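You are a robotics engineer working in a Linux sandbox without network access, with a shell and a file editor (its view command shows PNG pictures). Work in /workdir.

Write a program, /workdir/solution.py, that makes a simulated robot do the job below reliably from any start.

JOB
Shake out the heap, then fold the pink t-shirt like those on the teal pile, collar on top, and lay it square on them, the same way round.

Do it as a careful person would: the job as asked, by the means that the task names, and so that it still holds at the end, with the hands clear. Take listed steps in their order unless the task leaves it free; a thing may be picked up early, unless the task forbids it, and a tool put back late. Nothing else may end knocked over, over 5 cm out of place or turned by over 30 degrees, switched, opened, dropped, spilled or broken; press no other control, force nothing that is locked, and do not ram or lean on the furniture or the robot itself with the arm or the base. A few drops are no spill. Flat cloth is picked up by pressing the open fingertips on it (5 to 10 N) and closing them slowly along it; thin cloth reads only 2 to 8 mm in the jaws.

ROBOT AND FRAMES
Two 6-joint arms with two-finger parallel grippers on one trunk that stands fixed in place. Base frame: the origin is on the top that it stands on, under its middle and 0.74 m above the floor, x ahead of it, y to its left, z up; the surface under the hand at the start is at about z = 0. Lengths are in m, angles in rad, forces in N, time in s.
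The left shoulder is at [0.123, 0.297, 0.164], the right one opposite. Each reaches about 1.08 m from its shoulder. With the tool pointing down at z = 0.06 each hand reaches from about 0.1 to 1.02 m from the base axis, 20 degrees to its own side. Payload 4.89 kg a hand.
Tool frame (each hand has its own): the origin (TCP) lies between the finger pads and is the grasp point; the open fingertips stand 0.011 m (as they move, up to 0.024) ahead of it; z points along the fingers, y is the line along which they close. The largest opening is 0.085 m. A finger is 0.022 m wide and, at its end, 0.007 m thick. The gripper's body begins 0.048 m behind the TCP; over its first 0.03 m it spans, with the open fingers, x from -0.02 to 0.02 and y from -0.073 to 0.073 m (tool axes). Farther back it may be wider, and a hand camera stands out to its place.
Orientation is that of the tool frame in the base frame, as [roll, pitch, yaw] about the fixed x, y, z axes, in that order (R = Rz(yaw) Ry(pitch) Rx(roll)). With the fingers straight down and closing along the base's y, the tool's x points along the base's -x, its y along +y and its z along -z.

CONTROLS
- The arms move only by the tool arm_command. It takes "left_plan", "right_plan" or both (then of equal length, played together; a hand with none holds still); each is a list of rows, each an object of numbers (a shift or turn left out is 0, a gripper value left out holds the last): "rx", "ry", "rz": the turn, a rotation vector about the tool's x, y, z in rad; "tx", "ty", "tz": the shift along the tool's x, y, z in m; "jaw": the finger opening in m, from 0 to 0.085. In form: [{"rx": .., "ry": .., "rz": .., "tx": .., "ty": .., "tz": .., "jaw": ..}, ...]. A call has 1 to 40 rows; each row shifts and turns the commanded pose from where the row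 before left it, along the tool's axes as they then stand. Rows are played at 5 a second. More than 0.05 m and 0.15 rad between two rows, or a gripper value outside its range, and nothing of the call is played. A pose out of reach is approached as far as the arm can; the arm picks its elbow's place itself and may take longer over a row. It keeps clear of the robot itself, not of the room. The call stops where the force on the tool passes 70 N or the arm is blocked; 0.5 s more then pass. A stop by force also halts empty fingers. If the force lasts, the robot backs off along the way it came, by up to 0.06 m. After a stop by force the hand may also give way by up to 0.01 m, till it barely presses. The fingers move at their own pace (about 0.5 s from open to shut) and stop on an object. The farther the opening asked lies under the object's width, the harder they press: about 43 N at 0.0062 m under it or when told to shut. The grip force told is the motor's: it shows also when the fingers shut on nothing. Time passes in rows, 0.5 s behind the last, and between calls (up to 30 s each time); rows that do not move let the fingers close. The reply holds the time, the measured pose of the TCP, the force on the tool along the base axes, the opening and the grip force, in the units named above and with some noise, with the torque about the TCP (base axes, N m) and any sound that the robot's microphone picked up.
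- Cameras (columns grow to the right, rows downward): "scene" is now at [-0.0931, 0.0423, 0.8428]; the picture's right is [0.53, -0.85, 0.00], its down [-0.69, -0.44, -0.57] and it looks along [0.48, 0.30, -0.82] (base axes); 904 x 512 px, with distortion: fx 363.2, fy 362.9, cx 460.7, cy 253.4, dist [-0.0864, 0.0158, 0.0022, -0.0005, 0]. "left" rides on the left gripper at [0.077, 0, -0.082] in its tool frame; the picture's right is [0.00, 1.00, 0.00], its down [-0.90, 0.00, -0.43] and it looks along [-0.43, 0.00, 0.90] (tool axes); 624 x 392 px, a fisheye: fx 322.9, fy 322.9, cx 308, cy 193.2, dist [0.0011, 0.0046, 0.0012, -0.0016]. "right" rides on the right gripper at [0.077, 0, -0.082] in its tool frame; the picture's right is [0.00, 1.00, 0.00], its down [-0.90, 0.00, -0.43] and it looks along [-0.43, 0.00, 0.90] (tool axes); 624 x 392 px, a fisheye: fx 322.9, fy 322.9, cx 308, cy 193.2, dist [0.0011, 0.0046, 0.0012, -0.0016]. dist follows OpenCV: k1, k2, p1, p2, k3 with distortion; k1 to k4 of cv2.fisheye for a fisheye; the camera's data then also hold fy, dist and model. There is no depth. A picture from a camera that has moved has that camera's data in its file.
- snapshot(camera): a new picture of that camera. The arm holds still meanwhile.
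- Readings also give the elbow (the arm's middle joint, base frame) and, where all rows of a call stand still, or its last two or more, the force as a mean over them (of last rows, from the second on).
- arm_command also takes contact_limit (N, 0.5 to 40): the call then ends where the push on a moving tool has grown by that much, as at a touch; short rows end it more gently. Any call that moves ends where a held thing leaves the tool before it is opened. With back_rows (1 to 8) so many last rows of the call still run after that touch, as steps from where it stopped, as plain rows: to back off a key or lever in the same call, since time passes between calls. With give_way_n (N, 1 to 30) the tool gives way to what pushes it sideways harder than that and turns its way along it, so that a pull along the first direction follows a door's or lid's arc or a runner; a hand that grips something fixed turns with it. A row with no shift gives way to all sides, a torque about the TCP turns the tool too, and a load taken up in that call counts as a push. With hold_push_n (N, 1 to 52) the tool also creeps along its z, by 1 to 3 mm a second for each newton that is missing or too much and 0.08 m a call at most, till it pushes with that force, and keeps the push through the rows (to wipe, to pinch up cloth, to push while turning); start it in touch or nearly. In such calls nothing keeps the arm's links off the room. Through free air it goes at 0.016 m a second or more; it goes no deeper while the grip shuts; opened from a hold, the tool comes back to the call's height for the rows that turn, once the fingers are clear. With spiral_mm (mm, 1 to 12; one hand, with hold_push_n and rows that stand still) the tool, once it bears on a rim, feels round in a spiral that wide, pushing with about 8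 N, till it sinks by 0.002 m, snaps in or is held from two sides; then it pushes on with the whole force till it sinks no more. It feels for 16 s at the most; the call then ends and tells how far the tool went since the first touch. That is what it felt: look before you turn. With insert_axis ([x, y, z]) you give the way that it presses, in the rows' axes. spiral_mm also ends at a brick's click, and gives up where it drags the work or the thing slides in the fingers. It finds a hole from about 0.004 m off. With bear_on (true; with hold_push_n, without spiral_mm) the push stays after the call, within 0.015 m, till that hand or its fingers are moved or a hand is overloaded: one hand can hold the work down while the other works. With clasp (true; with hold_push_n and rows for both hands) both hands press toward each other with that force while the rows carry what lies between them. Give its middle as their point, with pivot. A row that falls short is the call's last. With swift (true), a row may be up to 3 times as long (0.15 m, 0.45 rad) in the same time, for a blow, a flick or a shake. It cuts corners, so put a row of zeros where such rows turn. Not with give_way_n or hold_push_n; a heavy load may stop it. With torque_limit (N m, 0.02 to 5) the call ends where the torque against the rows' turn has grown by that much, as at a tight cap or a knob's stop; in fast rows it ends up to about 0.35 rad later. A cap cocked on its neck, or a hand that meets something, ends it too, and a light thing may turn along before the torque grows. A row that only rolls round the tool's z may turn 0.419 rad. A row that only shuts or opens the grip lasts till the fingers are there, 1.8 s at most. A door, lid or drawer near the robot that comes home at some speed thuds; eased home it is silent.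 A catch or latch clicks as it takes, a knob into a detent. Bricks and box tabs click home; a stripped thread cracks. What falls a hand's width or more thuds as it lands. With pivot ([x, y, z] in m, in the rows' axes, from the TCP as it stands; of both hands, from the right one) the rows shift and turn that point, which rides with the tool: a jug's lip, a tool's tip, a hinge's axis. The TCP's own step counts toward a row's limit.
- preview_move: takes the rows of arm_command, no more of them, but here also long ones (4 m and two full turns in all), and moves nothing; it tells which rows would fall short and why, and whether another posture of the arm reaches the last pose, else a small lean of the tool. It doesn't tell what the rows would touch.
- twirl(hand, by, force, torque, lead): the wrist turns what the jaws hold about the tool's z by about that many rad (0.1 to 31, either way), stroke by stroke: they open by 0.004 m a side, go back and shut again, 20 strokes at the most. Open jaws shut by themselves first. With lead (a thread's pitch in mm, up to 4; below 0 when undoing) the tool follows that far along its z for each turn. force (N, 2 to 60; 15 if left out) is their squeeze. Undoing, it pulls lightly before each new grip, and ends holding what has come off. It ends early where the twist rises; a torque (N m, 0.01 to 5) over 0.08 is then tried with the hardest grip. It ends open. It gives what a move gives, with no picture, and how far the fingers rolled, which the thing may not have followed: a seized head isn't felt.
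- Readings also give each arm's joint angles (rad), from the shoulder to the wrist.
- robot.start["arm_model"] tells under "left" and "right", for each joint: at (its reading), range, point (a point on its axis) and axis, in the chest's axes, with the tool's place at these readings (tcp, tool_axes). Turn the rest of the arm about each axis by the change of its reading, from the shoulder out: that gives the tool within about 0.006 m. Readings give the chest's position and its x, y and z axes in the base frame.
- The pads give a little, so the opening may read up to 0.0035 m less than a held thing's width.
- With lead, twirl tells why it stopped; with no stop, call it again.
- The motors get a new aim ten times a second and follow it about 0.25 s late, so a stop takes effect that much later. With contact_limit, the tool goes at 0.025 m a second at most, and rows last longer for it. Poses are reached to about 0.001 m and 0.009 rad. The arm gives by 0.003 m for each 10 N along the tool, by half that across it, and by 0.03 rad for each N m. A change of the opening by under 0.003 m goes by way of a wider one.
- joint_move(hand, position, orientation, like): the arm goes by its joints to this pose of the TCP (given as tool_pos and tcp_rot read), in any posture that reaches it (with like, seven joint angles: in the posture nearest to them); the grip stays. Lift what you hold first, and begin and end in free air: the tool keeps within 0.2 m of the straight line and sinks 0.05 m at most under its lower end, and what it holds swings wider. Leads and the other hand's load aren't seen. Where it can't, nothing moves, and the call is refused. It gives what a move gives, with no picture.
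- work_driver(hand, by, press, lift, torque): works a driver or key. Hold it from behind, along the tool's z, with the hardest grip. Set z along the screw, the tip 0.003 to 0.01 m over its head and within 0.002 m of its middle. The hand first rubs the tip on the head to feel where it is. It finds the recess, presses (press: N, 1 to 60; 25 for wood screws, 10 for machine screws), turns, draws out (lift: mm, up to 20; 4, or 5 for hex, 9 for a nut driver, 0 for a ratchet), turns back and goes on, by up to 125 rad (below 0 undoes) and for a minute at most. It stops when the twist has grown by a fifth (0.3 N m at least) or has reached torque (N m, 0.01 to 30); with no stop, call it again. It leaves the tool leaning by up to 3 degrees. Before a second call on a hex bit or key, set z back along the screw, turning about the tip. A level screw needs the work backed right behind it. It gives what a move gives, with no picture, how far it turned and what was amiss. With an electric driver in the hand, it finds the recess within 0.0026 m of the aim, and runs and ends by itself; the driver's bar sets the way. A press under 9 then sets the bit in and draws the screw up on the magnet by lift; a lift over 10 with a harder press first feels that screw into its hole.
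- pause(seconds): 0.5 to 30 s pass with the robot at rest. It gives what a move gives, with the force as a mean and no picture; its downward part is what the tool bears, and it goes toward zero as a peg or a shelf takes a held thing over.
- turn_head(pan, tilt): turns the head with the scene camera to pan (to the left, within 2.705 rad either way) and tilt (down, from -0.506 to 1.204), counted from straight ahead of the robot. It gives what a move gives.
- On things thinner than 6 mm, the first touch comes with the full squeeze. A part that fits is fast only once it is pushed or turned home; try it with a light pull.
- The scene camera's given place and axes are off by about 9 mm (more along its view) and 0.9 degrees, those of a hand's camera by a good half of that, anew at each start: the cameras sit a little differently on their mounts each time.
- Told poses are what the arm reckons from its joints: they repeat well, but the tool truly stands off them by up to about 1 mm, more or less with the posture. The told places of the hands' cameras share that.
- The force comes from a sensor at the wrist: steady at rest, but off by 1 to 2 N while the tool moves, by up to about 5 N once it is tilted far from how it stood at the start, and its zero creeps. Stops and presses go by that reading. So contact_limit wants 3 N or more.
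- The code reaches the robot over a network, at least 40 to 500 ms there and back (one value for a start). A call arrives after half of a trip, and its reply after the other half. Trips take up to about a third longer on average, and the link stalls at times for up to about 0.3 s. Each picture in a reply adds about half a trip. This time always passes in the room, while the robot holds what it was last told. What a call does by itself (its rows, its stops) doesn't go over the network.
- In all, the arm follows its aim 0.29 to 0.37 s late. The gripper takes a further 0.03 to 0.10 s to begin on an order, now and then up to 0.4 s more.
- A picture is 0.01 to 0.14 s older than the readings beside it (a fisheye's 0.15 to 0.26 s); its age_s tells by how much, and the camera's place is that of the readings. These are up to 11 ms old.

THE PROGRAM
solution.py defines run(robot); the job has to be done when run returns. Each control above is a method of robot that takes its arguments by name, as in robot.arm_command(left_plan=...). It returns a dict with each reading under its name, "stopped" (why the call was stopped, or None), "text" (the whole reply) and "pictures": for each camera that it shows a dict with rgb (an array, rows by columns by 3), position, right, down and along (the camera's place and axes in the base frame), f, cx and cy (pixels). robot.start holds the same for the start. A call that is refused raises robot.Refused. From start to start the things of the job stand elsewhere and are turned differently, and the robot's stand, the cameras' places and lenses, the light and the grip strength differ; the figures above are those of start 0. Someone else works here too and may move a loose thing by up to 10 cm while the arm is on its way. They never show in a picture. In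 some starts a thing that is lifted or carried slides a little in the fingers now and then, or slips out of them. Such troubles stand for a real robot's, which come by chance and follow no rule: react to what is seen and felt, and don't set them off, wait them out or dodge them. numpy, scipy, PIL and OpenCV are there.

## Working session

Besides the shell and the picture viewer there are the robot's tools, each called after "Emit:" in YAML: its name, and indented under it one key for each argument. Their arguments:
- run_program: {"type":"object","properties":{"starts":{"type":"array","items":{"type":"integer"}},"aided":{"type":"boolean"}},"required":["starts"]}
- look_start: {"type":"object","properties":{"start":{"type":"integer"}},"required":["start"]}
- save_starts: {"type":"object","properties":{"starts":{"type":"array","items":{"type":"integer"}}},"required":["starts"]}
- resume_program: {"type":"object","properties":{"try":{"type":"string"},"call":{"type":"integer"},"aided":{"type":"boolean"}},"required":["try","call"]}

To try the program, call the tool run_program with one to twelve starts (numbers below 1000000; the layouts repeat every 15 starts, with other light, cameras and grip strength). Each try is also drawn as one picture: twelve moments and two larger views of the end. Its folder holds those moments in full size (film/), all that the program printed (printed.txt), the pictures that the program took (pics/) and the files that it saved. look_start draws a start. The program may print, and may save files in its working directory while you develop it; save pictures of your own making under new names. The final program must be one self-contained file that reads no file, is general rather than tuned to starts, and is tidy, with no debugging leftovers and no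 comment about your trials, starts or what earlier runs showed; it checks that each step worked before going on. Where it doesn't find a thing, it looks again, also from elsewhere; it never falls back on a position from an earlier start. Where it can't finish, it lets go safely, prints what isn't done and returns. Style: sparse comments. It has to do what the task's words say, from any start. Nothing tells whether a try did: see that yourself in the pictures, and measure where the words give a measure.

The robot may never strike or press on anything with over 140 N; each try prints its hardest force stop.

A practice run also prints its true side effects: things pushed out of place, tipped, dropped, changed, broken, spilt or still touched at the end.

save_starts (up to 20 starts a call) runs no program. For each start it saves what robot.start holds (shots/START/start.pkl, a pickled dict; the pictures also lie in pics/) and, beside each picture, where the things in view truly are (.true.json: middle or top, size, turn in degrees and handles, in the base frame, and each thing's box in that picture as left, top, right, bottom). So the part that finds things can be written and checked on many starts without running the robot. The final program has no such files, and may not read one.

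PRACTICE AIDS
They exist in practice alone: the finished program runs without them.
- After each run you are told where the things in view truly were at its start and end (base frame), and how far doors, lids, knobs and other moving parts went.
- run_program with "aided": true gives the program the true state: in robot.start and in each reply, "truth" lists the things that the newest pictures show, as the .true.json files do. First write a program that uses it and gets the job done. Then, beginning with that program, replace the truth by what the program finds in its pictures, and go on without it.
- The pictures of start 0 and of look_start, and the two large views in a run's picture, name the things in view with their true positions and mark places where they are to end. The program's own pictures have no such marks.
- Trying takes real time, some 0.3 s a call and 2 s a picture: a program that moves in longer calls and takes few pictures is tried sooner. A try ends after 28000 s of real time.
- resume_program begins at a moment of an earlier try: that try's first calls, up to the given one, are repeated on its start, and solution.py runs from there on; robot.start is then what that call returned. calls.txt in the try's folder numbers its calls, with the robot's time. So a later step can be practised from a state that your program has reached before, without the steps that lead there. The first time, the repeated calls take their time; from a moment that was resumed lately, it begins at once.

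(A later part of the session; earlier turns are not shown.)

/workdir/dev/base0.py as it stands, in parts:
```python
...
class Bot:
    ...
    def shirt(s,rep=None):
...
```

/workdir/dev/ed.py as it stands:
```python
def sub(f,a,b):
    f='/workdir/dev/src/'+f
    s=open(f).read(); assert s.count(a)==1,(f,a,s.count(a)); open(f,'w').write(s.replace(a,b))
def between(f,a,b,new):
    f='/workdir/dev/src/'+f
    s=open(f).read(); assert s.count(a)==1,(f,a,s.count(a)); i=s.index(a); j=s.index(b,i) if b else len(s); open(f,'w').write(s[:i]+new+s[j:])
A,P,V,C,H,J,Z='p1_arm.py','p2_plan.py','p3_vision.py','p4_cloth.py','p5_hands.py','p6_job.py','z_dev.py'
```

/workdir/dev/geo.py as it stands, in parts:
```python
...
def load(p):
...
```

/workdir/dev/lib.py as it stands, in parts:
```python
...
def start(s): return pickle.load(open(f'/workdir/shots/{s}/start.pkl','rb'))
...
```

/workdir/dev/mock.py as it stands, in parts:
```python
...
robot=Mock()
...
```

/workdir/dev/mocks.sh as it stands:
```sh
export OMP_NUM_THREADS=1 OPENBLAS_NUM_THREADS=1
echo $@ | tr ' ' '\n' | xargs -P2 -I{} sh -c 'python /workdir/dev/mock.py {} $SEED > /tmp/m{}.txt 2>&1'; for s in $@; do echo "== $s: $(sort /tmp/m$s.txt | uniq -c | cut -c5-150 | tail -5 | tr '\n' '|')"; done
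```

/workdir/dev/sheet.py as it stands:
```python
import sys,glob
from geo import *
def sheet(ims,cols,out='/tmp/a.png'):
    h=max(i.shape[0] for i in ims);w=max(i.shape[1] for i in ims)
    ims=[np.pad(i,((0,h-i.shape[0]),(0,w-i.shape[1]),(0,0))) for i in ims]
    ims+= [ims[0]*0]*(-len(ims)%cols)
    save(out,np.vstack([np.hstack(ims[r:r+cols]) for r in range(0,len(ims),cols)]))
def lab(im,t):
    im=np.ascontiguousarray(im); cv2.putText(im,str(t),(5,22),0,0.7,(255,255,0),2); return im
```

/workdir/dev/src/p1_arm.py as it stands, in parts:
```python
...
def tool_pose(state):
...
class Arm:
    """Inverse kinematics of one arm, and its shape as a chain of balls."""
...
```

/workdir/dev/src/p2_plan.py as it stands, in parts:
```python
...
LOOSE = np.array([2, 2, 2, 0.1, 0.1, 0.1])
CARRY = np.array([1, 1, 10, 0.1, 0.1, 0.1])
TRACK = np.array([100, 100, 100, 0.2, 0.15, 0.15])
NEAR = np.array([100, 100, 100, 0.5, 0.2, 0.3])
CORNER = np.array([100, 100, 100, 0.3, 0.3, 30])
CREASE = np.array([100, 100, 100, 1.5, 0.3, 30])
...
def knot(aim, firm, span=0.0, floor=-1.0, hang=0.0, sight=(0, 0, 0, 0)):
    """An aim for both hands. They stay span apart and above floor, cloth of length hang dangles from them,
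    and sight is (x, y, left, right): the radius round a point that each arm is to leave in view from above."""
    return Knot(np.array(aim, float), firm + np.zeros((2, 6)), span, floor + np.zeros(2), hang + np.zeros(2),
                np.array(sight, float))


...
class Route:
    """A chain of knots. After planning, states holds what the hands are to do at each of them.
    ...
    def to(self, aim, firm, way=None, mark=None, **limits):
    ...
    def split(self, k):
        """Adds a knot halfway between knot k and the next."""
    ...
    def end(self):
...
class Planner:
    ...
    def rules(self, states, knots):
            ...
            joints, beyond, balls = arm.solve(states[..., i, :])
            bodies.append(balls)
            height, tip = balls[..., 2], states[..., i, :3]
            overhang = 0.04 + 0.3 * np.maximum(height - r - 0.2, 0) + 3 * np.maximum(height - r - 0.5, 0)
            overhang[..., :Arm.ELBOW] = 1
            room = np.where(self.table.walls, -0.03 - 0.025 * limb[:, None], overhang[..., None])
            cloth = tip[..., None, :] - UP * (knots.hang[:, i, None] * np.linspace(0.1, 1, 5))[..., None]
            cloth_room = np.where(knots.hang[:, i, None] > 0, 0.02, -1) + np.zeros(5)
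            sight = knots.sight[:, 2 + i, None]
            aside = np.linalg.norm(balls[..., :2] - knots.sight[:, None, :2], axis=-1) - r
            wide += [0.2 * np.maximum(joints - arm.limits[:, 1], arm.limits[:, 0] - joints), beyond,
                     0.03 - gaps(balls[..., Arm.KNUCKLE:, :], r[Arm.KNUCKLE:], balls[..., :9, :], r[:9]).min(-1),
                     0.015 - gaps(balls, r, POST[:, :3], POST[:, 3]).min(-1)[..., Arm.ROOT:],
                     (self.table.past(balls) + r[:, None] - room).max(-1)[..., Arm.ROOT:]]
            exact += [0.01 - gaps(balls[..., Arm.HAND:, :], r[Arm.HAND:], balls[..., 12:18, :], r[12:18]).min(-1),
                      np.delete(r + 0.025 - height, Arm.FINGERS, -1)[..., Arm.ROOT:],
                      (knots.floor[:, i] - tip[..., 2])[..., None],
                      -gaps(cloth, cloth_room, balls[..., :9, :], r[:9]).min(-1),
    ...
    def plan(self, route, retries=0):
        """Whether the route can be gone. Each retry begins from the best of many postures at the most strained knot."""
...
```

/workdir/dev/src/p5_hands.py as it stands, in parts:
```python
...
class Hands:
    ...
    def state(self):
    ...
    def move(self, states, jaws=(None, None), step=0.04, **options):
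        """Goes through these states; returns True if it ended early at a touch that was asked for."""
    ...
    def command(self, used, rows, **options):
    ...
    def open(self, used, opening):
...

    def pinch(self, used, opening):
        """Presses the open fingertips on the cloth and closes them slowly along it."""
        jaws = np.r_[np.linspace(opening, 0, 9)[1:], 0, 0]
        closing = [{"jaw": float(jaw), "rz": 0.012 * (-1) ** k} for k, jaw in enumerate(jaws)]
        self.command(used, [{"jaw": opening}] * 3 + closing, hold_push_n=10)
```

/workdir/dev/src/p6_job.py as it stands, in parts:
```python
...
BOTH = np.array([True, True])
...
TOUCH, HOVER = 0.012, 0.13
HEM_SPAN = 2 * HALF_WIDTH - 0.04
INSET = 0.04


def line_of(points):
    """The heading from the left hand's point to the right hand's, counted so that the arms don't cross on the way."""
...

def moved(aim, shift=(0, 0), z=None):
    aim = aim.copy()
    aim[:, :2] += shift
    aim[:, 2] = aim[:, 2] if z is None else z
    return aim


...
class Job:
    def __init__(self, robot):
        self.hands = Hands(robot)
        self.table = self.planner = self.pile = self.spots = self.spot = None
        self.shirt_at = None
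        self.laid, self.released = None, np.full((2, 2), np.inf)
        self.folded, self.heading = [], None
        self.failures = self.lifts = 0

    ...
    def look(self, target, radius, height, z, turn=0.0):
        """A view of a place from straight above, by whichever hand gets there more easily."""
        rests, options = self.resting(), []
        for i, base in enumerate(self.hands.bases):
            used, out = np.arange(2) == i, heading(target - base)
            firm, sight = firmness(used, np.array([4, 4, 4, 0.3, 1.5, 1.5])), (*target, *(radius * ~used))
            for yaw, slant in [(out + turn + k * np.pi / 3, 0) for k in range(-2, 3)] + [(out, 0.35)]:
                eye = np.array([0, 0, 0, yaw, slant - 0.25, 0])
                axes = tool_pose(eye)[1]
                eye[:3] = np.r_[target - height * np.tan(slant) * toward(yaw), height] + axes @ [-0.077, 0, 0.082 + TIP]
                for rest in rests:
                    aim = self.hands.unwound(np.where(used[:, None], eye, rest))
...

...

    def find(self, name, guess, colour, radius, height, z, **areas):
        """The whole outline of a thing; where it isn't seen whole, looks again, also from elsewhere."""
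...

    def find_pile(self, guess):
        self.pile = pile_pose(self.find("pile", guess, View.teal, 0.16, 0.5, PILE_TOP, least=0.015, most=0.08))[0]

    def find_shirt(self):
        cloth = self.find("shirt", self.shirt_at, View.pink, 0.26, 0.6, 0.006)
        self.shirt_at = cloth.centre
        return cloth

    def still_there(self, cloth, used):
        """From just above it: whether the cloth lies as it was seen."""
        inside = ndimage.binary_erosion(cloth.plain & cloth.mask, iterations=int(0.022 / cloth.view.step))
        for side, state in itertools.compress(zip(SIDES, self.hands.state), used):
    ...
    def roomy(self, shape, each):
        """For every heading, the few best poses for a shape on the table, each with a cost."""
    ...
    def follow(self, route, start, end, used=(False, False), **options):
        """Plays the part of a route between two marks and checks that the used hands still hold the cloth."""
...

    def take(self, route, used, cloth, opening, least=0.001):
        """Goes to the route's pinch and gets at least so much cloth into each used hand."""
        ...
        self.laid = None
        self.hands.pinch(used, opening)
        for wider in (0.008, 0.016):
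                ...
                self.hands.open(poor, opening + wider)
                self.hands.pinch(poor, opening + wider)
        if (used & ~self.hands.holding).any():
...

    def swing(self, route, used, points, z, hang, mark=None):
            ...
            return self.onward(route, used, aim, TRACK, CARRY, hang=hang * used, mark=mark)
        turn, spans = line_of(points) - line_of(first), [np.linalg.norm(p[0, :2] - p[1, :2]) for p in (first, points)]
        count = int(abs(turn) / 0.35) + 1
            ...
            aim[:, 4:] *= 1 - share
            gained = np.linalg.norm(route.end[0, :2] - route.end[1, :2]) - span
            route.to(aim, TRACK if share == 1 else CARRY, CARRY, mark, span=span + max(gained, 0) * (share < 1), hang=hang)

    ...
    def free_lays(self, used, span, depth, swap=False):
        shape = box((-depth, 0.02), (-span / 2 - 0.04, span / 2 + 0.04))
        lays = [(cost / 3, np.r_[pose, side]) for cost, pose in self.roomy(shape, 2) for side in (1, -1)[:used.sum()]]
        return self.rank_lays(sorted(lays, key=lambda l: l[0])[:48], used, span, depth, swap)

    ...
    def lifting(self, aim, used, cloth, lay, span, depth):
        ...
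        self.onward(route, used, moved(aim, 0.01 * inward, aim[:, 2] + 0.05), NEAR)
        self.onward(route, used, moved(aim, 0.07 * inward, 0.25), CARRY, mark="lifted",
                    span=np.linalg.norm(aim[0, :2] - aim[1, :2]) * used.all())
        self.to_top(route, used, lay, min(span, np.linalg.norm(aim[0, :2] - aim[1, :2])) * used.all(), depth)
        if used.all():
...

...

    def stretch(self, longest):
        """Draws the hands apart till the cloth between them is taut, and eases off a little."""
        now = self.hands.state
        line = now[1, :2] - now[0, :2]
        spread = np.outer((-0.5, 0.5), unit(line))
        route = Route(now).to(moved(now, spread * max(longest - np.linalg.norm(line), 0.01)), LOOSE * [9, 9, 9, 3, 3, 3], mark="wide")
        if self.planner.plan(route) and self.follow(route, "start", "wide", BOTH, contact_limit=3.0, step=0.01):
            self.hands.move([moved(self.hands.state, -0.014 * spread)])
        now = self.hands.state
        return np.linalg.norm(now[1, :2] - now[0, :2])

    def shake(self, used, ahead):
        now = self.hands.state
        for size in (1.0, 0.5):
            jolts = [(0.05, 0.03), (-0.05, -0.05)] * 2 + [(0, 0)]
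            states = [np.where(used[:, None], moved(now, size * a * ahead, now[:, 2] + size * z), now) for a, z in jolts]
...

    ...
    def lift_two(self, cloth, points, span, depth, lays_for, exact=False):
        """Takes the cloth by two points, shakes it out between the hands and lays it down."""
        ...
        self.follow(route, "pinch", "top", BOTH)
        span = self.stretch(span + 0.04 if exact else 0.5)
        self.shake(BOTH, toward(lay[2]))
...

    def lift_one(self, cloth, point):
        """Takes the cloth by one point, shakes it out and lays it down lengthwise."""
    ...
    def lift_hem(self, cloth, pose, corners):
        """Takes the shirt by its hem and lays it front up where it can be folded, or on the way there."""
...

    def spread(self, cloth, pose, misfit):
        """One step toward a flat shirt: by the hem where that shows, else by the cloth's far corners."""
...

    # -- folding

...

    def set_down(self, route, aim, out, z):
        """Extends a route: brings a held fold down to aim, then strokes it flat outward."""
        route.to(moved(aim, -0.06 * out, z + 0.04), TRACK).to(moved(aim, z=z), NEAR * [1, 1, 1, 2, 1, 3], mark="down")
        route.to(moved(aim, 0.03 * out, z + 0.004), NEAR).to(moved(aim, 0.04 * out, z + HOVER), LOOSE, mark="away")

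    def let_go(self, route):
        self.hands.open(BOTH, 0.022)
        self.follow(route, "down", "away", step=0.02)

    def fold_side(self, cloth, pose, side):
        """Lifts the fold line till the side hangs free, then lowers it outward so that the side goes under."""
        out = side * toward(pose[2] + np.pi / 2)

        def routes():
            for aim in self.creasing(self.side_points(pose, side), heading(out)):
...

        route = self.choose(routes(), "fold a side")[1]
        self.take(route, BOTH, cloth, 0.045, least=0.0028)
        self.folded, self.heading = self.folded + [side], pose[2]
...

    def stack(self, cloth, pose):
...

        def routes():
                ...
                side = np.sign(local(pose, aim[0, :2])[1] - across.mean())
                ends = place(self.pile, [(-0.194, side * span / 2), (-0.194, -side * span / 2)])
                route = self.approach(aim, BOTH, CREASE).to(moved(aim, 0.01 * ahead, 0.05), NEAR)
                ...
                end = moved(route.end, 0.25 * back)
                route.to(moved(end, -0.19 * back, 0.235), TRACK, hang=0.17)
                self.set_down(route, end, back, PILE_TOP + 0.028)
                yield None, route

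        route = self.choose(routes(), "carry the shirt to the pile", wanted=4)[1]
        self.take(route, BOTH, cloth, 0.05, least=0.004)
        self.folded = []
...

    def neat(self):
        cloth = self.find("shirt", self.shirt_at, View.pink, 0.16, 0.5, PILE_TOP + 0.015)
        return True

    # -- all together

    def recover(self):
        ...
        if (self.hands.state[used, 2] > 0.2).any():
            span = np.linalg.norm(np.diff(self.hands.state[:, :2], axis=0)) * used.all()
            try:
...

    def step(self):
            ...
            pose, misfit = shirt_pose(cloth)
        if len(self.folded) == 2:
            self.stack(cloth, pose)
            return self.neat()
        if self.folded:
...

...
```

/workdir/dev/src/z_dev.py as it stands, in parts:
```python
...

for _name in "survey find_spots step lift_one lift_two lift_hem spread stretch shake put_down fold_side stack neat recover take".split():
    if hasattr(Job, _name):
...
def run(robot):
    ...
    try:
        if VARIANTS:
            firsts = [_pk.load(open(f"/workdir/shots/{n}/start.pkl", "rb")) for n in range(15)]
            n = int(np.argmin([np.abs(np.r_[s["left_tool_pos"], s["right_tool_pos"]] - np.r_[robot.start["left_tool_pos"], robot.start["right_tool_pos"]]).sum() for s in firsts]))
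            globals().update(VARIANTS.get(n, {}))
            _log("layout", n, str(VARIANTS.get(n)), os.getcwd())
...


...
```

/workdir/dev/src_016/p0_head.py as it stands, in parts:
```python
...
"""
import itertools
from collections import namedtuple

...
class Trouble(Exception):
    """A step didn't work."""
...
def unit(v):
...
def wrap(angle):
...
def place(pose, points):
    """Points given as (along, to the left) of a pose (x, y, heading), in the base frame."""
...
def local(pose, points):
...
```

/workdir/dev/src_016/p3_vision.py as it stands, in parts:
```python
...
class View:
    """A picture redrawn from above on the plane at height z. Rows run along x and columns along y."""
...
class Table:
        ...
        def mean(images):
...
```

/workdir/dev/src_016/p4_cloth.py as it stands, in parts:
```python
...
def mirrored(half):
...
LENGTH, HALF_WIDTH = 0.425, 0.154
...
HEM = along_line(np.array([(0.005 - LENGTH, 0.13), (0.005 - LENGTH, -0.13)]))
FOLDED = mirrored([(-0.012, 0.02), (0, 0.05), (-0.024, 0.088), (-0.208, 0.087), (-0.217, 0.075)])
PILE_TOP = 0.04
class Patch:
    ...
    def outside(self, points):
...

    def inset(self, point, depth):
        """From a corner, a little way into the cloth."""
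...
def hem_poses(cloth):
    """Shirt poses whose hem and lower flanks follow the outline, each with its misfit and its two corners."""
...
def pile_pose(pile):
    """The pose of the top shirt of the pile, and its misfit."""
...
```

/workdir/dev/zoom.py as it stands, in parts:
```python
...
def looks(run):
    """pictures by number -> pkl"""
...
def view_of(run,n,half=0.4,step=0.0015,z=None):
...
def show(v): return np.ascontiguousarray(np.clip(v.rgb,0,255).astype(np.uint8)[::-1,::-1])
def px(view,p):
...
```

```bash
cd /workdir/dev; grep -E "(! |> (lift_|stretch|shake|put_down)|< stretch|hem_poses|chose|no way|hold_push|picture)" ../runs/019_start7/log.txt | cut -c1-125 | sed -E 's/ +/ /g; s/Patch\([^)]*\)//' | head -70 | cut -c1-100; python vs.py 380 4 019_start7:1:9
```

```text
[ 11 10.1] chose look from above (0, Route(1 cost 0.028 strain 0.0000)) failed 0 cpu 0.1
[ 13 13.2] picture 1 
[ 15 15.7] chose look from above (1, Route(1 cost 0.017 strain 0.0000)) failed 0 cpu 0.0
[ 17 19.7] picture 2 
[ 17 19.7] < hem_poses () cpu 0.0
[ 17 19.7] > lift_two  [[0.409, -0.446], [0.594, -0.545]] 0.4200 0.3800 
[ 19 19.7] chose lift the shirt with both hands ((1, [0.515, -0.496, 5.123, -1.0]), Route(28 cost 0.
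[ 24 32.0] cmd 13 {hold_push_n: 10} stop None gap [2.9, 4.4] F [1.0, -0.0, 10.0] [-3.0, 1.0, 10.0] a
[ 25 37.9] > stretch 0.5000
[ 25 37.9] < stretch 0.2091 cpu 0.1
[ 25 37.9] > shake [1.0, 1.0] [0.399, -0.917]
[ 26 41.0] > put_down [1.0, 1.0] ((0.0144, [0.515, -0.496, 5.123, -1.0]), (0.0166, [0.432, -0.526, 4
[ 27 41.0] chose lay the shirt down ([0.515, -0.496, 5.123, -1.0], Route(11 cost 0.155 strain 0.0007
[ 31 49.6] chose look from above (1, Route(1 cost 0.067 strain 0.0003)) failed 0 cpu 0.1
[ 33 54.3] picture 3 
[ 33 54.3] < hem_poses ((0.0208, [0.228, -0.536, -2.628], [[0.65, -0.469], [0.539, -0.217]]), (0.025
[ 33 54.3] > lift_two  [[0.429, -0.55], [0.53, -0.233]] 0.4200 0.3800 _
[ 35 54.3] chose lift the shirt with both hands ((-1, [0.623, -0.505, -0.768, 1.0]), Route(23 cost 0
[ 40 65.7] cmd 13 {hold_push_n: 10} stop None gap [2.9, 3.6] F [-1.0, -1.0, 9.0] [0.0, 3.0, 12.0] at
[ 41 70.2] > stretch 0.5000
[ 42 74.1] < stretch 0.4976 cpu 0.0
[ 42 74.1] > shake [1.0, 1.0] [0.719, -0.695]
[ 42 74.1] > put_down [1.0, 1.0] ((0.2540, [0.093, -0.491, 3.944, -1.0]), (0.2644, [0.149, -0.334, 3
[ 43 74.1] chose lay the shirt down ([0.093, -0.491, 3.944, -1.0], Route(15 cost 0.371 strain 0.0027
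[ 47 86.7] chose look from above (1, Route(1 cost 0.184 strain 0.0000)) failed 0 cpu 0.1
[ 50 92.9] chose look from above (1, Route(1 cost 0.021 strain 0.0000)) failed 0 cpu 0.0
[ 53 94.7] chose look from above (1, Route(1 cost 0.021 strain 0.0000)) failed 0 cpu 0.0
[ 55 96.7] picture 4 
[ 55 96.7] < hem_poses () cpu 0.0
[ 55 96.7] > lift_two  [[0.245, -0.277], [0.243, -0.559]] 0.4200 0.3800 
[ 55 96.7] no way lift the shirt with both hands failed 16 cpu 14.2
[ 55 96.7] ! lift_two NoWay('the arms have no way to lift the shirt with both hands')
[ 55 96.7] > lift_two  [[0.245, -0.277], [0.196, -0.563]] 0.4200 0.3800 
[ 55 96.7] no way lift the shirt with both hands failed 0 cpu 0.0
[ 55 96.7] ! lift_two NoWay('the arms have no way to lift the shirt with both hands')
[ 55 96.7] > lift_one  [0.245, -0.277]
[ 57 96.7] chose lift the shirt (([0.0, 1.0], [0.543, -0.05, 1.196, 1.0]), Route(27 cost 0.718 strai
[ 61 127.2] cmd 13 {hold_push_n: 10} stop None gap [30.4, 2.3] F [0.0, 0.0, 0.0] [-2.0, 3.0, 10.0] a
[ 62 134.9] > shake [0.0, 1.0] [0.367, 0.93]
[ 63 137.6] > put_down [0.0, 1.0] ((0, [0.543, -0.05, 1.196, 1.0])) 0 0.4800
[ 64 137.6] chose lay the shirt down ([0.543, -0.05, 1.196, 1.0], Route(13 cost 0.073 strain 0.0000)
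[ 68 145.0] chose look from above (1, Route(1 cost 0.038 strain 0.0000)) failed 0 cpu 0.0
[ 70 148.2] picture 5 
[ 70 148.2] < hem_poses ((0.0252, [0.724, -0.502, -0.644], [[0.438, -0.158], [0.337, -0.393]]), (0.0
[ 70 148.2] > lift_two  [[0.59, -0.116], [0.378, -0.431]] 0.4200 0.3800 _
[ 72 148.2] chose lift the shirt with both hands ((1, [0.623, -0.505, -0.768, 1.0]), Route(21 cost 0
[ 77 161.2] cmd 13 {hold_push_n: 10} stop None gap [3.6, 4.4] F [2.0, 1.0, 13.0] [0.0, 3.0, 10.0] at
[ 78 165.5] > stretch 0.5000
[ 80 168.6] < stretch 0.4296 cpu 0.0
[ 80 168.6] > shake [1.0, 1.0] [0.719, -0.695]
[ 81 171.3] > put_down [1.0, 1.0] ((0.0988, [0.567, -0.302, 0.41, 1.0]), (0.0998, [0.515, -0.496, 5.
[ 82 171.3] chose lay the shirt down ([0.567, -0.302, 0.41, 1.0], Route(18 cost 0.284 strain 0.0009)
[ 86 185.6] chose look from above (1, Route(1 cost 0.040 strain 0.0000)) failed 0 cpu 0.1
[ 89 189.3] chose look from above (1, Route(1 cost 0.011 strain 0.0000)) failed 0 cpu 0.0
[ 91 191.5] picture 6 
[ 91 191.5] < hem_poses ((0.0227, [0.758, -0.103, 0.948], [[0.411, -0.354], [0.678, -0.485]]), (0.02
[ 91 191.5] > lift_two  [[0.429, -0.355], [0.483, -0.107]] 0.4200 0.3800 
[ 93 191.5] chose lift the shirt with both hands ((-1, [0.623, -0.505, -0.768, 1.0]), Route(23 cost 
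[ 98 201.6] cmd 13 {hold_push_n: 10} stop None gap [4.0, 4.4] F [-1.0, -2.0, 10.0] [0.0, 2.0, 9.0] a
[ 99 206.3] > stretch 0.5000
[101 209.1] < stretch 0.2884 cpu 0.0
[101 209.1] > shake [1.0, 1.0] [0.719, -0.695]
[102 211.8] > put_down [1.0, 1.0] ((0.0287, [0.57, -0.332, 0.017, 1.0]), (0.0309, [0.625, -0.452, -0
[103 211.8] chose lay the shirt down ([0.57, -0.332, 0.017, 1.0], Route(15 cost 0.214 strain 0.0005)
[107 222.8] chose look from above (1, Route(1 cost 0.047 strain 0.0000)) failed 0 cpu 0.0
[109 226.0] picture 7 
[109 226.0] < hem_poses ((0.0140, [0.171, -0.363, -3.125], [[0.58, -0.515], [0.589, -0.211]]), (0.02
[109 226.0] > lift_two  [[0.244, -0.31], [0.569, -0.501]] 0.4200 0.3800 _
[111 226.0] chose lift the shirt with both hands ((1, [0.515, -0.496, 5.123, -1.0]), Route(25 cost 0
[116 239.5] cmd 13 {hold_push_n: 10} stop None gap [3.2, 3.6] F [1.0, -2.0, 10.0] [0.0, 0.0, 10.0] a
```

View /tmp/a.png

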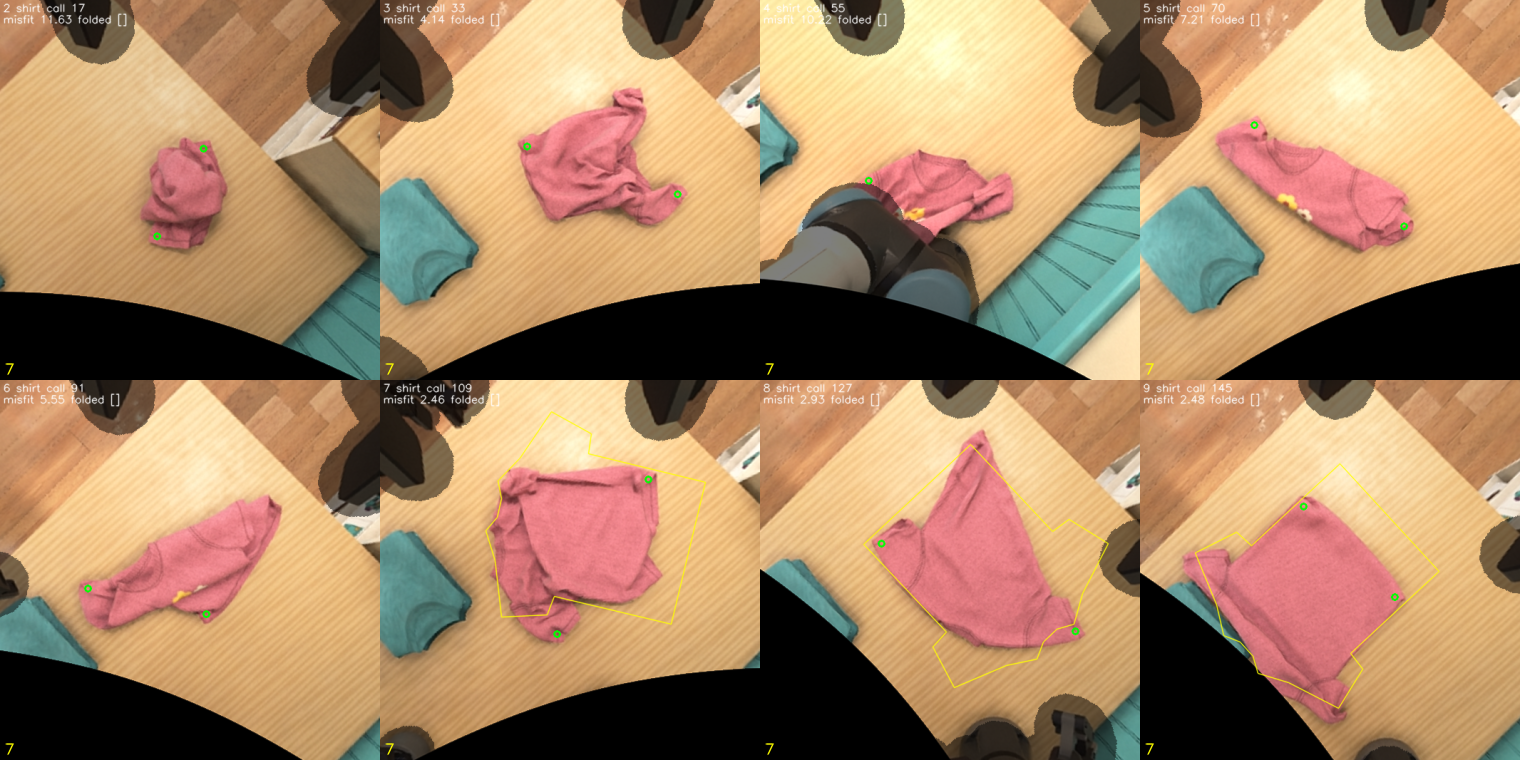

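```bash
cd /workdir/dev; grep -B7 -A3 "out of reach" ../runs/019_start3/log.txt | head -14 | cut -c1-250; cat > /tmp/t.py <<'E'
import sys; sys.path.insert(0,'/workdir/dev')
from zoom import *
ims=[]
for s in (2,3,4,5,6,7,9,11):
    run=f'019_start{s}'; T=pickle.load(open(f'/workdir/runs/{run}/truth01.pkl','rb'))
    v=view_of(run,1,0.16,0.0008); im=show(v); cam=pickle.load(open(looks(run)[1][0],'rb'))[0]
    for t,col in zip(sorted([t for t in T if 'teal' in t['name']],key=lambda t:-t['centre'][2]),[(255,0,0),(255,255,255)]):
        P=np.r_[t['centre'][:2],np.radians(t['yaw']+90)]
        cv2.polylines(im,[px(v,place(P,np.array([(1,1),(1,-1),(-1,-1),(-1,1)])*[0.1145,0.0945]))],True,col,1,cv2.LINE_AA)
    cv2.circle(im,tuple(map(int,px(v,cam['position'][:2]))),5,(255,255,0),2)
    ims.append(lab(im,s))
sheet(ims,4)
E
python /tmp/t.py
```

```text
[ 89  162.2]         chose lift the shirt with both hands ((-1, [0.335, -0.087, 4.32, 1.0]), Route(25 cost 0.300 strain 0.0006)) failed 0 cpu 0.4
[ 89  162.2]         > take Route(25 cost 0.300 strain 0.0006) [1.0, 1.0] Patch(area 0.1112 at [0.402, 0.053] cut 0.000) 0.0350
[ 90  166.9]           cmd 10 {} stop None gap [35.3, 35.3] F [-0.0, 0.0, 0.0] [0.0, -0.0, 0.0] at [[0.45, -0.14, 0.13, -1.93, -0.01, -0.01], [0.21, -0.05, 0.13, 1.21, -0.0, 0.0]]
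[ 92  166.9]           < still_there True cpu 0.0
[ 93  169.3]           cmd 6 {} stop None gap [35.3, 35.3] F [-0.0, -0.0, 0.0] [-0.0, 0.0, 1.0] at [[0.46, -0.14, 0.01, -1.93, 0.0, 0.0], [0.21, -0.05, 0.01, 1.21, 0.0, 0.0]]
[ 94  173.3]           cmd 13 {hold_push_n: 10} stop None gap [6.4, 4.5] F [-5.0, 1.0, 10.0] [4.0, -1.0, 10.0] at [[0.46, -0.14, 0.01, -1.94, 0.01, 0.01], [0.22, -0.05, 0.01, 1.22, 0.01, -0.01]]
[ 95  177.3]         cmd 21 {} stop None gap [4.8, 3.9] F [-2.0, 0.0, -0.0] [1.0, -2.0, 0.0] at [[0.56, 0.14, 0.39, -1.95, -0.13, 0.12], [0.33, 0.24, 0.39, 1.14, 0.18, -0.1]]
[ 95  177.3]       ! lift_two Trouble('a move ended early: out of reach')
[ 95  177.3]     ! lift_hem Trouble('a move ended early: out of reach')
[ 95  177.3]   ! spread Trouble('a move ended early: out of reach')
[ 95  177.3] ! step Trouble('a move ended early: out of reach')
[ 95  177.3] > recover
[ 95  177.3]   > put_down [1.0, 1.0] ((0.0001, [0.535, 0.223, 0.393, 1.0]), (0.0002, [0.452, -0.096, 5.105, 1.0]), (0.0003, [0.494, -0.019, 5.498, 1.0]), (0.0005, [0.549, 0.115, 0.0, 1.0]), ...48) 0.2544 0.4000
[ 96  177.3]     chose lay the shirt down ([0.535, 0.223, 0.393, 1.0], Route(19 cost 0.196 strain 0.0002)) failed 0 cpu 0.1
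```

View /tmp/a.png

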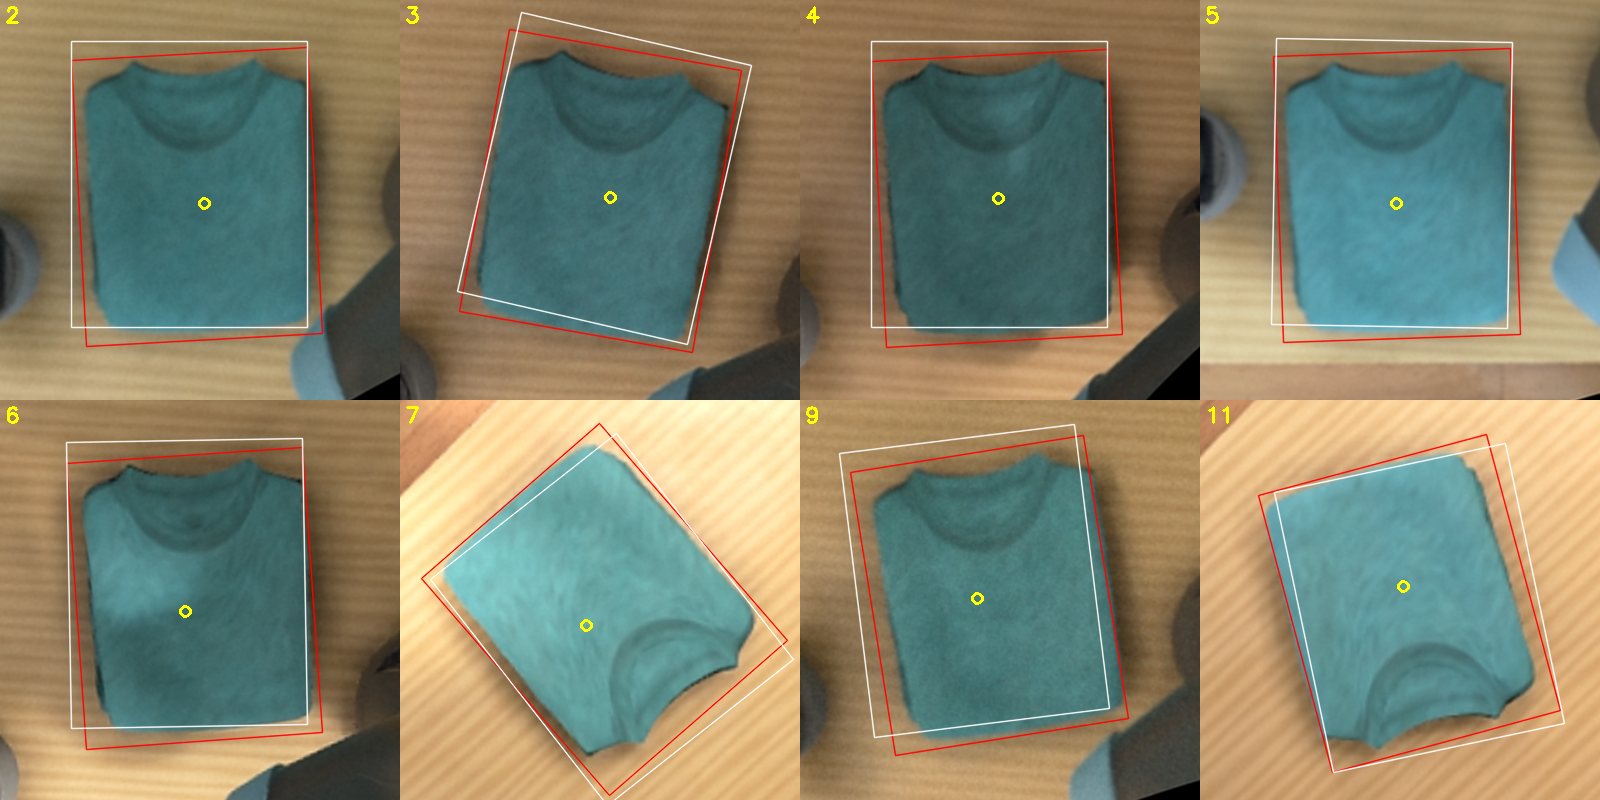

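```bash
cd /workdir/dev; python - <<'E'
from ed import *
# look: the looking arm's own upper arm keeps out of the view too
sub(P,'''    and sight is (x, y, left, right): the radius round a point that each arm is to leave in view from above."""''',
 '''    and sight is (x, y, radius, hand): the circle that the arms are to leave in view of that hand's camera."""''')
sub(P,'''            sight = knots.sight[:, 2 + i, None]
''','''            sight = knots.sight[:, 2:3] * ((knots.sight[:, 3:] != i) | (np.arange(len(r)) < Arm.ELBOW))
''')
sub(J,"(*target, *(radius * ~used))","(*target, radius, i)")
# pinch
between(H,'    def pinch(',None,'''    def pinch(self, used, opening, deep):
        """Presses the open fingertips on the cloth and closes them along it; a deep pinch gathers every layer."""
        jaws = np.r_[np.linspace(opening, 0, 9 if deep else 5)[1:], 0, 0]
        closing = [{"jaw": float(jaw), "rz": 0.012 * (-1) ** k} for k, jaw in enumerate(jaws)]
        self.command(used, [{"jaw": opening}] * (2 + deep) + closing, hold_push_n=10 if deep else 7)


''')
sub(J,'''    def take(self, route, used, cloth, opening, least=0.001):''','''    def take(self, route, used, cloth, opening, least=0.001, deep=False):''')
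sub(J,"self.hands.pinch(used, opening)","self.hands.pinch(used, opening, deep)")
sub(J,"self.hands.pinch(poor, opening + wider)","self.hands.pinch(poor, opening + wider, True)")
sub(J,"least=0.0028)","least=0.0028, deep=True)")
sub(J,"least=0.004)","least=0.004, deep=True)")
# stretch
between(J,'    def stretch(','    def shake(','''    def stretch(self, longest):
        """Draws the hands apart till the cloth between them is taut, and eases off a little."""
        now = self.hands.state
        spread = np.outer((-0.5, 0.5), unit(now[1, :2] - now[0, :2]))
        for span in np.arange(longest, span_of(now), -0.03):
            route = Route(now)
            for between in np.linspace(span_of(now), span, 6)[1:]:
                route.to(moved(now, spread * (between - span_of(now))), CARRY * [3, 3, 1, 3, 3, 3], mark="wide", span=between)
            if self.planner.plan(route):
                if self.follow(route, "start", "wide", BOTH, contact_limit=3.0, step=0.01):
                    self.hands.move([moved(self.hands.state, -0.014 * spread)])
                break
        return span_of(self.hands.state)

''')
sub(J,'''def moved(aim''','''def span_of(points):
    return np.linalg.norm(points[1, :2] - points[0, :2])


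def moved(aim''')
sub(J,"turn, spans = line_of(points) - line_of(first), [np.linalg.norm(p[0, :2] - p[1, :2]) for p in (first, points)]","turn, spans = line_of(points) - line_of(first), (span_of(first), span_of(points))")
sub(J,"gained = np.linalg.norm(route.end[0, :2] - route.end[1, :2]) - span","gained = span_of(route.end) - span")
sub(J,'''mark="lifted",
                    span=np.linalg.norm(aim[0, :2] - aim[1, :2]) * used.all())''','''span=span_of(aim) * used.all())''')
sub(J,"min(span, np.linalg.norm(aim[0, :2] - aim[1, :2])) * used.all()","min(span, span_of(aim)) * used.all()")
sub(J,"span = np.linalg.norm(np.diff(self.hands.state[:, :2], axis=0)) * used.all()","span = span_of(self.hands.state) * used.all()")
sub(J,"span = self.stretch(span + 0.04 if exact else 0.5)","span = min(self.stretch(span + 0.04 if exact else 0.5), 0.45)")
sub(J,'''        lays = [(cost / 3, np.r_[pose, side]) for cost, pose in self.roomy(shape, 2) for side in (1, -1)[:used.sum()]]
''','''        handy = place(self.spots[0][1], [-LENGTH / 2, 0])
        lays = [(cost / 3 + 3 * np.sum((place(pose, [-depth / 2, 0]) - handy) ** 2), np.r_[pose, side])
                for cost, pose in self.roomy(shape, 2) for side in (1, -1)[:used.sum()]]
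''')
# spreading
between(J,'    def spread(','    # -- folding','''    def lift_corners(self, cloth, pose, misfit):
        """Takes the shirt by its sleeves where they show, else by far corners that weren't just held."""
        corners, shares = cloth.corners()
        trailing = np.zeros(len(corners)) if self.laid is None else -local(self.laid, corners)[:, 0]
        just_held = np.linalg.norm(corners[:, None] - self.released, axis=-1).min(1) < 0.07
        luck = self.planner.random.uniform(0, 0.03 * min(self.lifts, 5), len(corners))

        def promise(pair):
            return span_of(corners[pair]) + trailing[pair].max() + (luck - 0.2 * shares)[pair].sum() - just_held[pair].all()

        pairs = sorted(map(list, itertools.combinations(range(len(corners)), 2)), key=promise, reverse=True)
        pairs = [cloth.nearest(place(pose, SLEEVES))] * int(misfit < 1.8) + [corners[pair] for pair in pairs[:2]]
        depth = 0.018 + 0.008 * (self.failures % 3)
        lays = self.free_lays(BOTH, 0.42, 0.38)
        for pair in pairs:
            with contextlib.suppress(NoWay):
                return self.lift_two(cloth, np.array([cloth.inset(p, depth) for p in pair]), 0.42, 0.38, lambda order: lays)
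        for corner in corners[np.argsort(shares - trailing - luck)[:3]]:
            with contextlib.suppress(NoWay):
                return self.lift_one(cloth, cloth.inset(corner, depth))
        raise Trouble("the shirt is out of reach")

    def find_hem(self, cloth, pose, misfit):
        """The shirt's pose and the corners of its hem, if that shows and lifting it promises to help."""
        doubled = cloth.outside(place(pose, HEM)).mean() > 0.02
        if misfit < 1 or (misfit < 1.6 and self.hem_lifts < (1 if doubled else 3)):
            return pose, cloth.nearest(place(pose, [(-LENGTH, HALF_WIDTH + 0.02), (-LENGTH, -HALF_WIDTH - 0.02)]))
        for off, pose, ends in hem_poses(cloth) * (self.hem_lifts == 0):
            if off < (0.018 if self.laid is not None and np.cos(pose[2] - self.laid[2]) > 0.6 else 0.011):
                return pose, ends

    def spread(self, cloth, pose, misfit):
        """One step toward a flat shirt."""
        hem = self.find_hem(cloth, pose, misfit)
        self.hem_lifts = self.hem_lifts + 1 if hem else 0
        with contextlib.suppress(NoWay):
            if hem:
                return self.lift_hem(cloth, *hem)
        self.lift_corners(cloth, pose, misfit)
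        self.lifts += 1

''')
sub(J,"self.failures = self.lifts = 0","self.failures = self.lifts = self.hem_lifts = 0")
sub('p0_head.py',"import itertools\n","import contextlib\nimport itertools\n")
sub(C,'''FOLDED = mirrored(''','''SLEEVES = mirrored([(-0.07, 0.24)])
FOLDED = mirrored(''')
sub(C,'''    def inset(self''','''    def nearest(self, points):
        return self.outline[np.linalg.norm(self.outline - points[:, None], axis=-1).argmin(1)]

    def inset(self''')
# stacking
between(J,'    def set_down(','    def let_go','''    def set_down(self, route, aim, out, z):
        """Extends a route: brings a held fold down to aim, then strokes it flat outward."""
        route.to(moved(aim, -0.06 * out, z + 0.04), LAND).to(moved(aim, z=z), LAND * [1, 1, 1, 2, 1, 2], mark="down")
        route.to(moved(aim, 0.03 * out, z + 0.004), NEAR).to(moved(aim, 0.04 * out, z + HOVER), LOOSE, mark="away")

    def allow_for_lean(self, route):
        """Cloth leaves leaning fingers aslant, so the last part of the route is shifted to make up for that."""
        if self.planner.plan(route):
            for k in range(route.marks["top"], len(route.knots)):
                fingers = tool_pose(route.states[min(k, route.marks["down"])])[1][:, :2, 2]
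                route.knots[k].aim[:, :2] -= LEAN * fingers.mean(0)
        return route

''')
sub(P,"CORNER = np","LAND = np.array([100, 100, 100, 0.6, 0.4, 0.4])\nCORNER = np")
sub(J,"INSET = 0.04\n","INSET, LEAN = 0.047, 0.025\n")
sub(J,'''                route.to(moved(end, -0.19 * back, 0.235), TRACK, hang=0.17)
                self.set_down(route, end, back, PILE_TOP + 0.028)
                yield None, route
''','''                route.to(moved(end, -0.19 * back, 0.235), LAND, hang=0.17)
                self.set_down(route, end, back, PILE_TOP + 0.028)
                yield None, self.allow_for_lean(route)
''')
sub(J,"[(-0.194, side * span / 2), (-0.194, -side * span / 2)]","[(-0.191, side * span / 2), (-0.191, -side * span / 2)]")
between(J,'    def find_pile(','    def find_shirt','''    def find_pile(self, guess):
        """A second sight of an unmoved pile, from the other side, evens out the cameras' errors."""
        pile = self.find("pile", guess, View.teal, 0.16, 0.5, PILE_TOP, least=0.015, most=0.08)
        pose, misfit = pile_pose(pile)
        if self.pile is None:
            self.pile = pose
        elif misfit < 0.004:
            change = np.r_[pose[:2] - self.pile[:2], wrap(pose[2] - self.pile[2])]
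            self.pile = self.pile + change * (0.5 if np.linalg.norm(change * [1, 1, 0.2]) < 0.018 else 1)

''')
between(J,'    def neat(self','    # -- all together','''    def neat(self):
        cloth = self.find("shirt", self.shirt_at, View.pink, 0.16, 0.5, PILE_TOP + 0.015)
        return True

''')
sub(J,'''        if len(self.folded) == 2:
''','''        if len(self.folded) == 2:
            self.find_pile(place(self.pile, [-0.11, 0]))
''')
sub(Z,"lift_one lift_two","lift_corners lift_one lift_two")
sub(Z,'''            firsts = [_pk.load(open(f"/workdir/shots/{n}/start.pkl", "rb")) for n in range(15)]
            n = int(np.argmin([np.abs(np.r_[s["left_tool_pos"], s["right_tool_pos"]] - np.r_[robot.start["left_tool_pos"], robot.start["right_tool_pos"]]).sum() for s in firsts]))
''','''            n = int(os.getcwd().split("start")[-1])
''')
E
grep -h "< pile_pose" ../runs/019*/log.txt | cut -c14-80; sh mocks.sh 5 7 12 11 0 1 2 3 4 8 10 14
```

```text
  < pile_pose ([0.158, 0.015, 3.412], 0.0010) cpu 0.1
  < pile_pose ([0.172, -0.187, 0.039], 0.0017) cpu 0.1
  < pile_pose ([0.266, -0.212, 6.115], 0.0011) cpu 0.1
  < pile_pose ([0.223, -0.203, 0.055], 0.0015) cpu 0.1
  < pile_pose ([0.081, -0.181, 0.036], 0.0012) cpu 0.1
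  < pile_pose ([0.27, -0.206, 0.065], 0.0018) cpu 0.1
  < pile_pose ([0.259, -0.075, 3.844], 0.0016) cpu 0.1
  < pile_pose ([0.204, -0.187, 0.159], 0.0016) cpu 0.1
== 5:   1   File "/workdir/dev/src/p2_plan.py", line 126, in residuals|  1   File "/workdir/dev/src/p2_plan.py", line 138, in relax|  1 5 cpu 1 clock 0|  1 ValueError: operands could not be broadcast together with shapes (60,31) (13,60,28) |  1 ^^^^^^^^^^^^^^^^^^^|
== 7:   1   File "/workdir/dev/src/p2_plan.py", line 126, in residuals|  1   File "/workdir/dev/src/p2_plan.py", line 138, in relax|  1 7 cpu 1 clock 0|  1 ValueError: operands could not be broadcast together with shapes (60,31) (13,60,28) |  1 ^^^^^^^^^^^^^^^^^^^|
== 12:   1   File "/workdir/dev/src/p2_plan.py", line 126, in residuals|  1   File "/workdir/dev/src/p2_plan.py", line 138, in relax|  1 12 cpu 1 clock 0|  1 ValueError: operands could not be broadcast together with shapes (60,31) (13,60,28) |  1 ^^^^^^^^^^^^^^^^^^^|
== 11:   1   File "/workdir/dev/src/p2_plan.py", line 126, in residuals|  1   File "/workdir/dev/src/p2_plan.py", line 138, in relax|  1 11 cpu 1 clock 0|  1 ValueError: operands could not be broadcast together with shapes (60,31) (13,60,28) |  1 ^^^^^^^^^^^^^^^^^^^|
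== 0:   1   File "/workdir/dev/src/p2_plan.py", line 126, in residuals|  1   File "/workdir/dev/src/p2_plan.py", line 138, in relax|  1 0 cpu 1 clock 0|  1 ValueError: operands could not be broadcast together with shapes (60,31) (13,60,28) |  1 ^^^^^^^^^^^^^^^^^^^|
== 1:   1   File "/workdir/dev/src/p2_plan.py", line 126, in residuals|  1   File "/workdir/dev/src/p2_plan.py", line 138, in relax|  1 1 cpu 1 clock 0|  1 ValueError: operands could not be broadcast together with shapes (60,31) (13,60,28) |  1 ^^^^^^^^^^^^^^^^^^^|
== 2:   1   File "/workdir/dev/src/p2_plan.py", line 126, in residuals|  1   File "/workdir/dev/src/p2_plan.py", line 138, in relax|  1 2 cpu 1 clock 0|  1 ValueError: operands could not be broadcast together with shapes (60,31) (13,60,28) |  1 ^^^^^^^^^^^^^^^^^^^|
== 3:   1   File "/workdir/dev/src/p2_plan.py", line 126, in residuals|  1   File "/workdir/dev/src/p2_plan.py", line 138, in relax|  1 3 cpu 1 clock 0|  1 ValueError: operands could not be broadcast together with shapes (60,31) (13,60,28) |  1 ^^^^^^^^^^^^^^^^^^^|
== 4:   1   File "/workdir/dev/src/p2_plan.py", line 126, in residuals|  1   File "/workdir/dev/src/p2_plan.py", line 138, in relax|  1 4 cpu 1 clock 0|  1 ValueError: operands could not be broadcast together with shapes (60,31) (13,60,28) |  1 ^^^^^^^^^^^^^^^^^^^|
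== 8:   1   File "/workdir/dev/src/p2_plan.py", line 126, in residuals|  1   File "/workdir/dev/src/p2_plan.py", line 138, in relax|  1 8 cpu 1 clock 0|  1 ValueError: operands could not be broadcast together with shapes (60,31) (13,60,28) |  1 ^^^^^^^^^^^^^^^^^^^|
== 10:   1   File "/workdir/dev/src/p2_plan.py", line 126, in residuals|  1   File "/workdir/dev/src/p2_plan.py", line 138, in relax|  1 10 cpu 1 clock 0|  1 ValueError: operands could not be broadcast together with shapes (60,31) (13,60,28) |  1 ^^^^^^^^^^^^^^^^^^^|
== 14:   1   File "/workdir/dev/src/p2_plan.py", line 126, in residuals|  1   File "/workdir/dev/src/p2_plan.py", line 138, in relax|  1 14 cpu 1 clock 0|  1 ValueError: operands could not be broadcast together with shapes (60,31) (13,60,28) |  1 ^^^^^^^^^^^^^^^^^^^|
```

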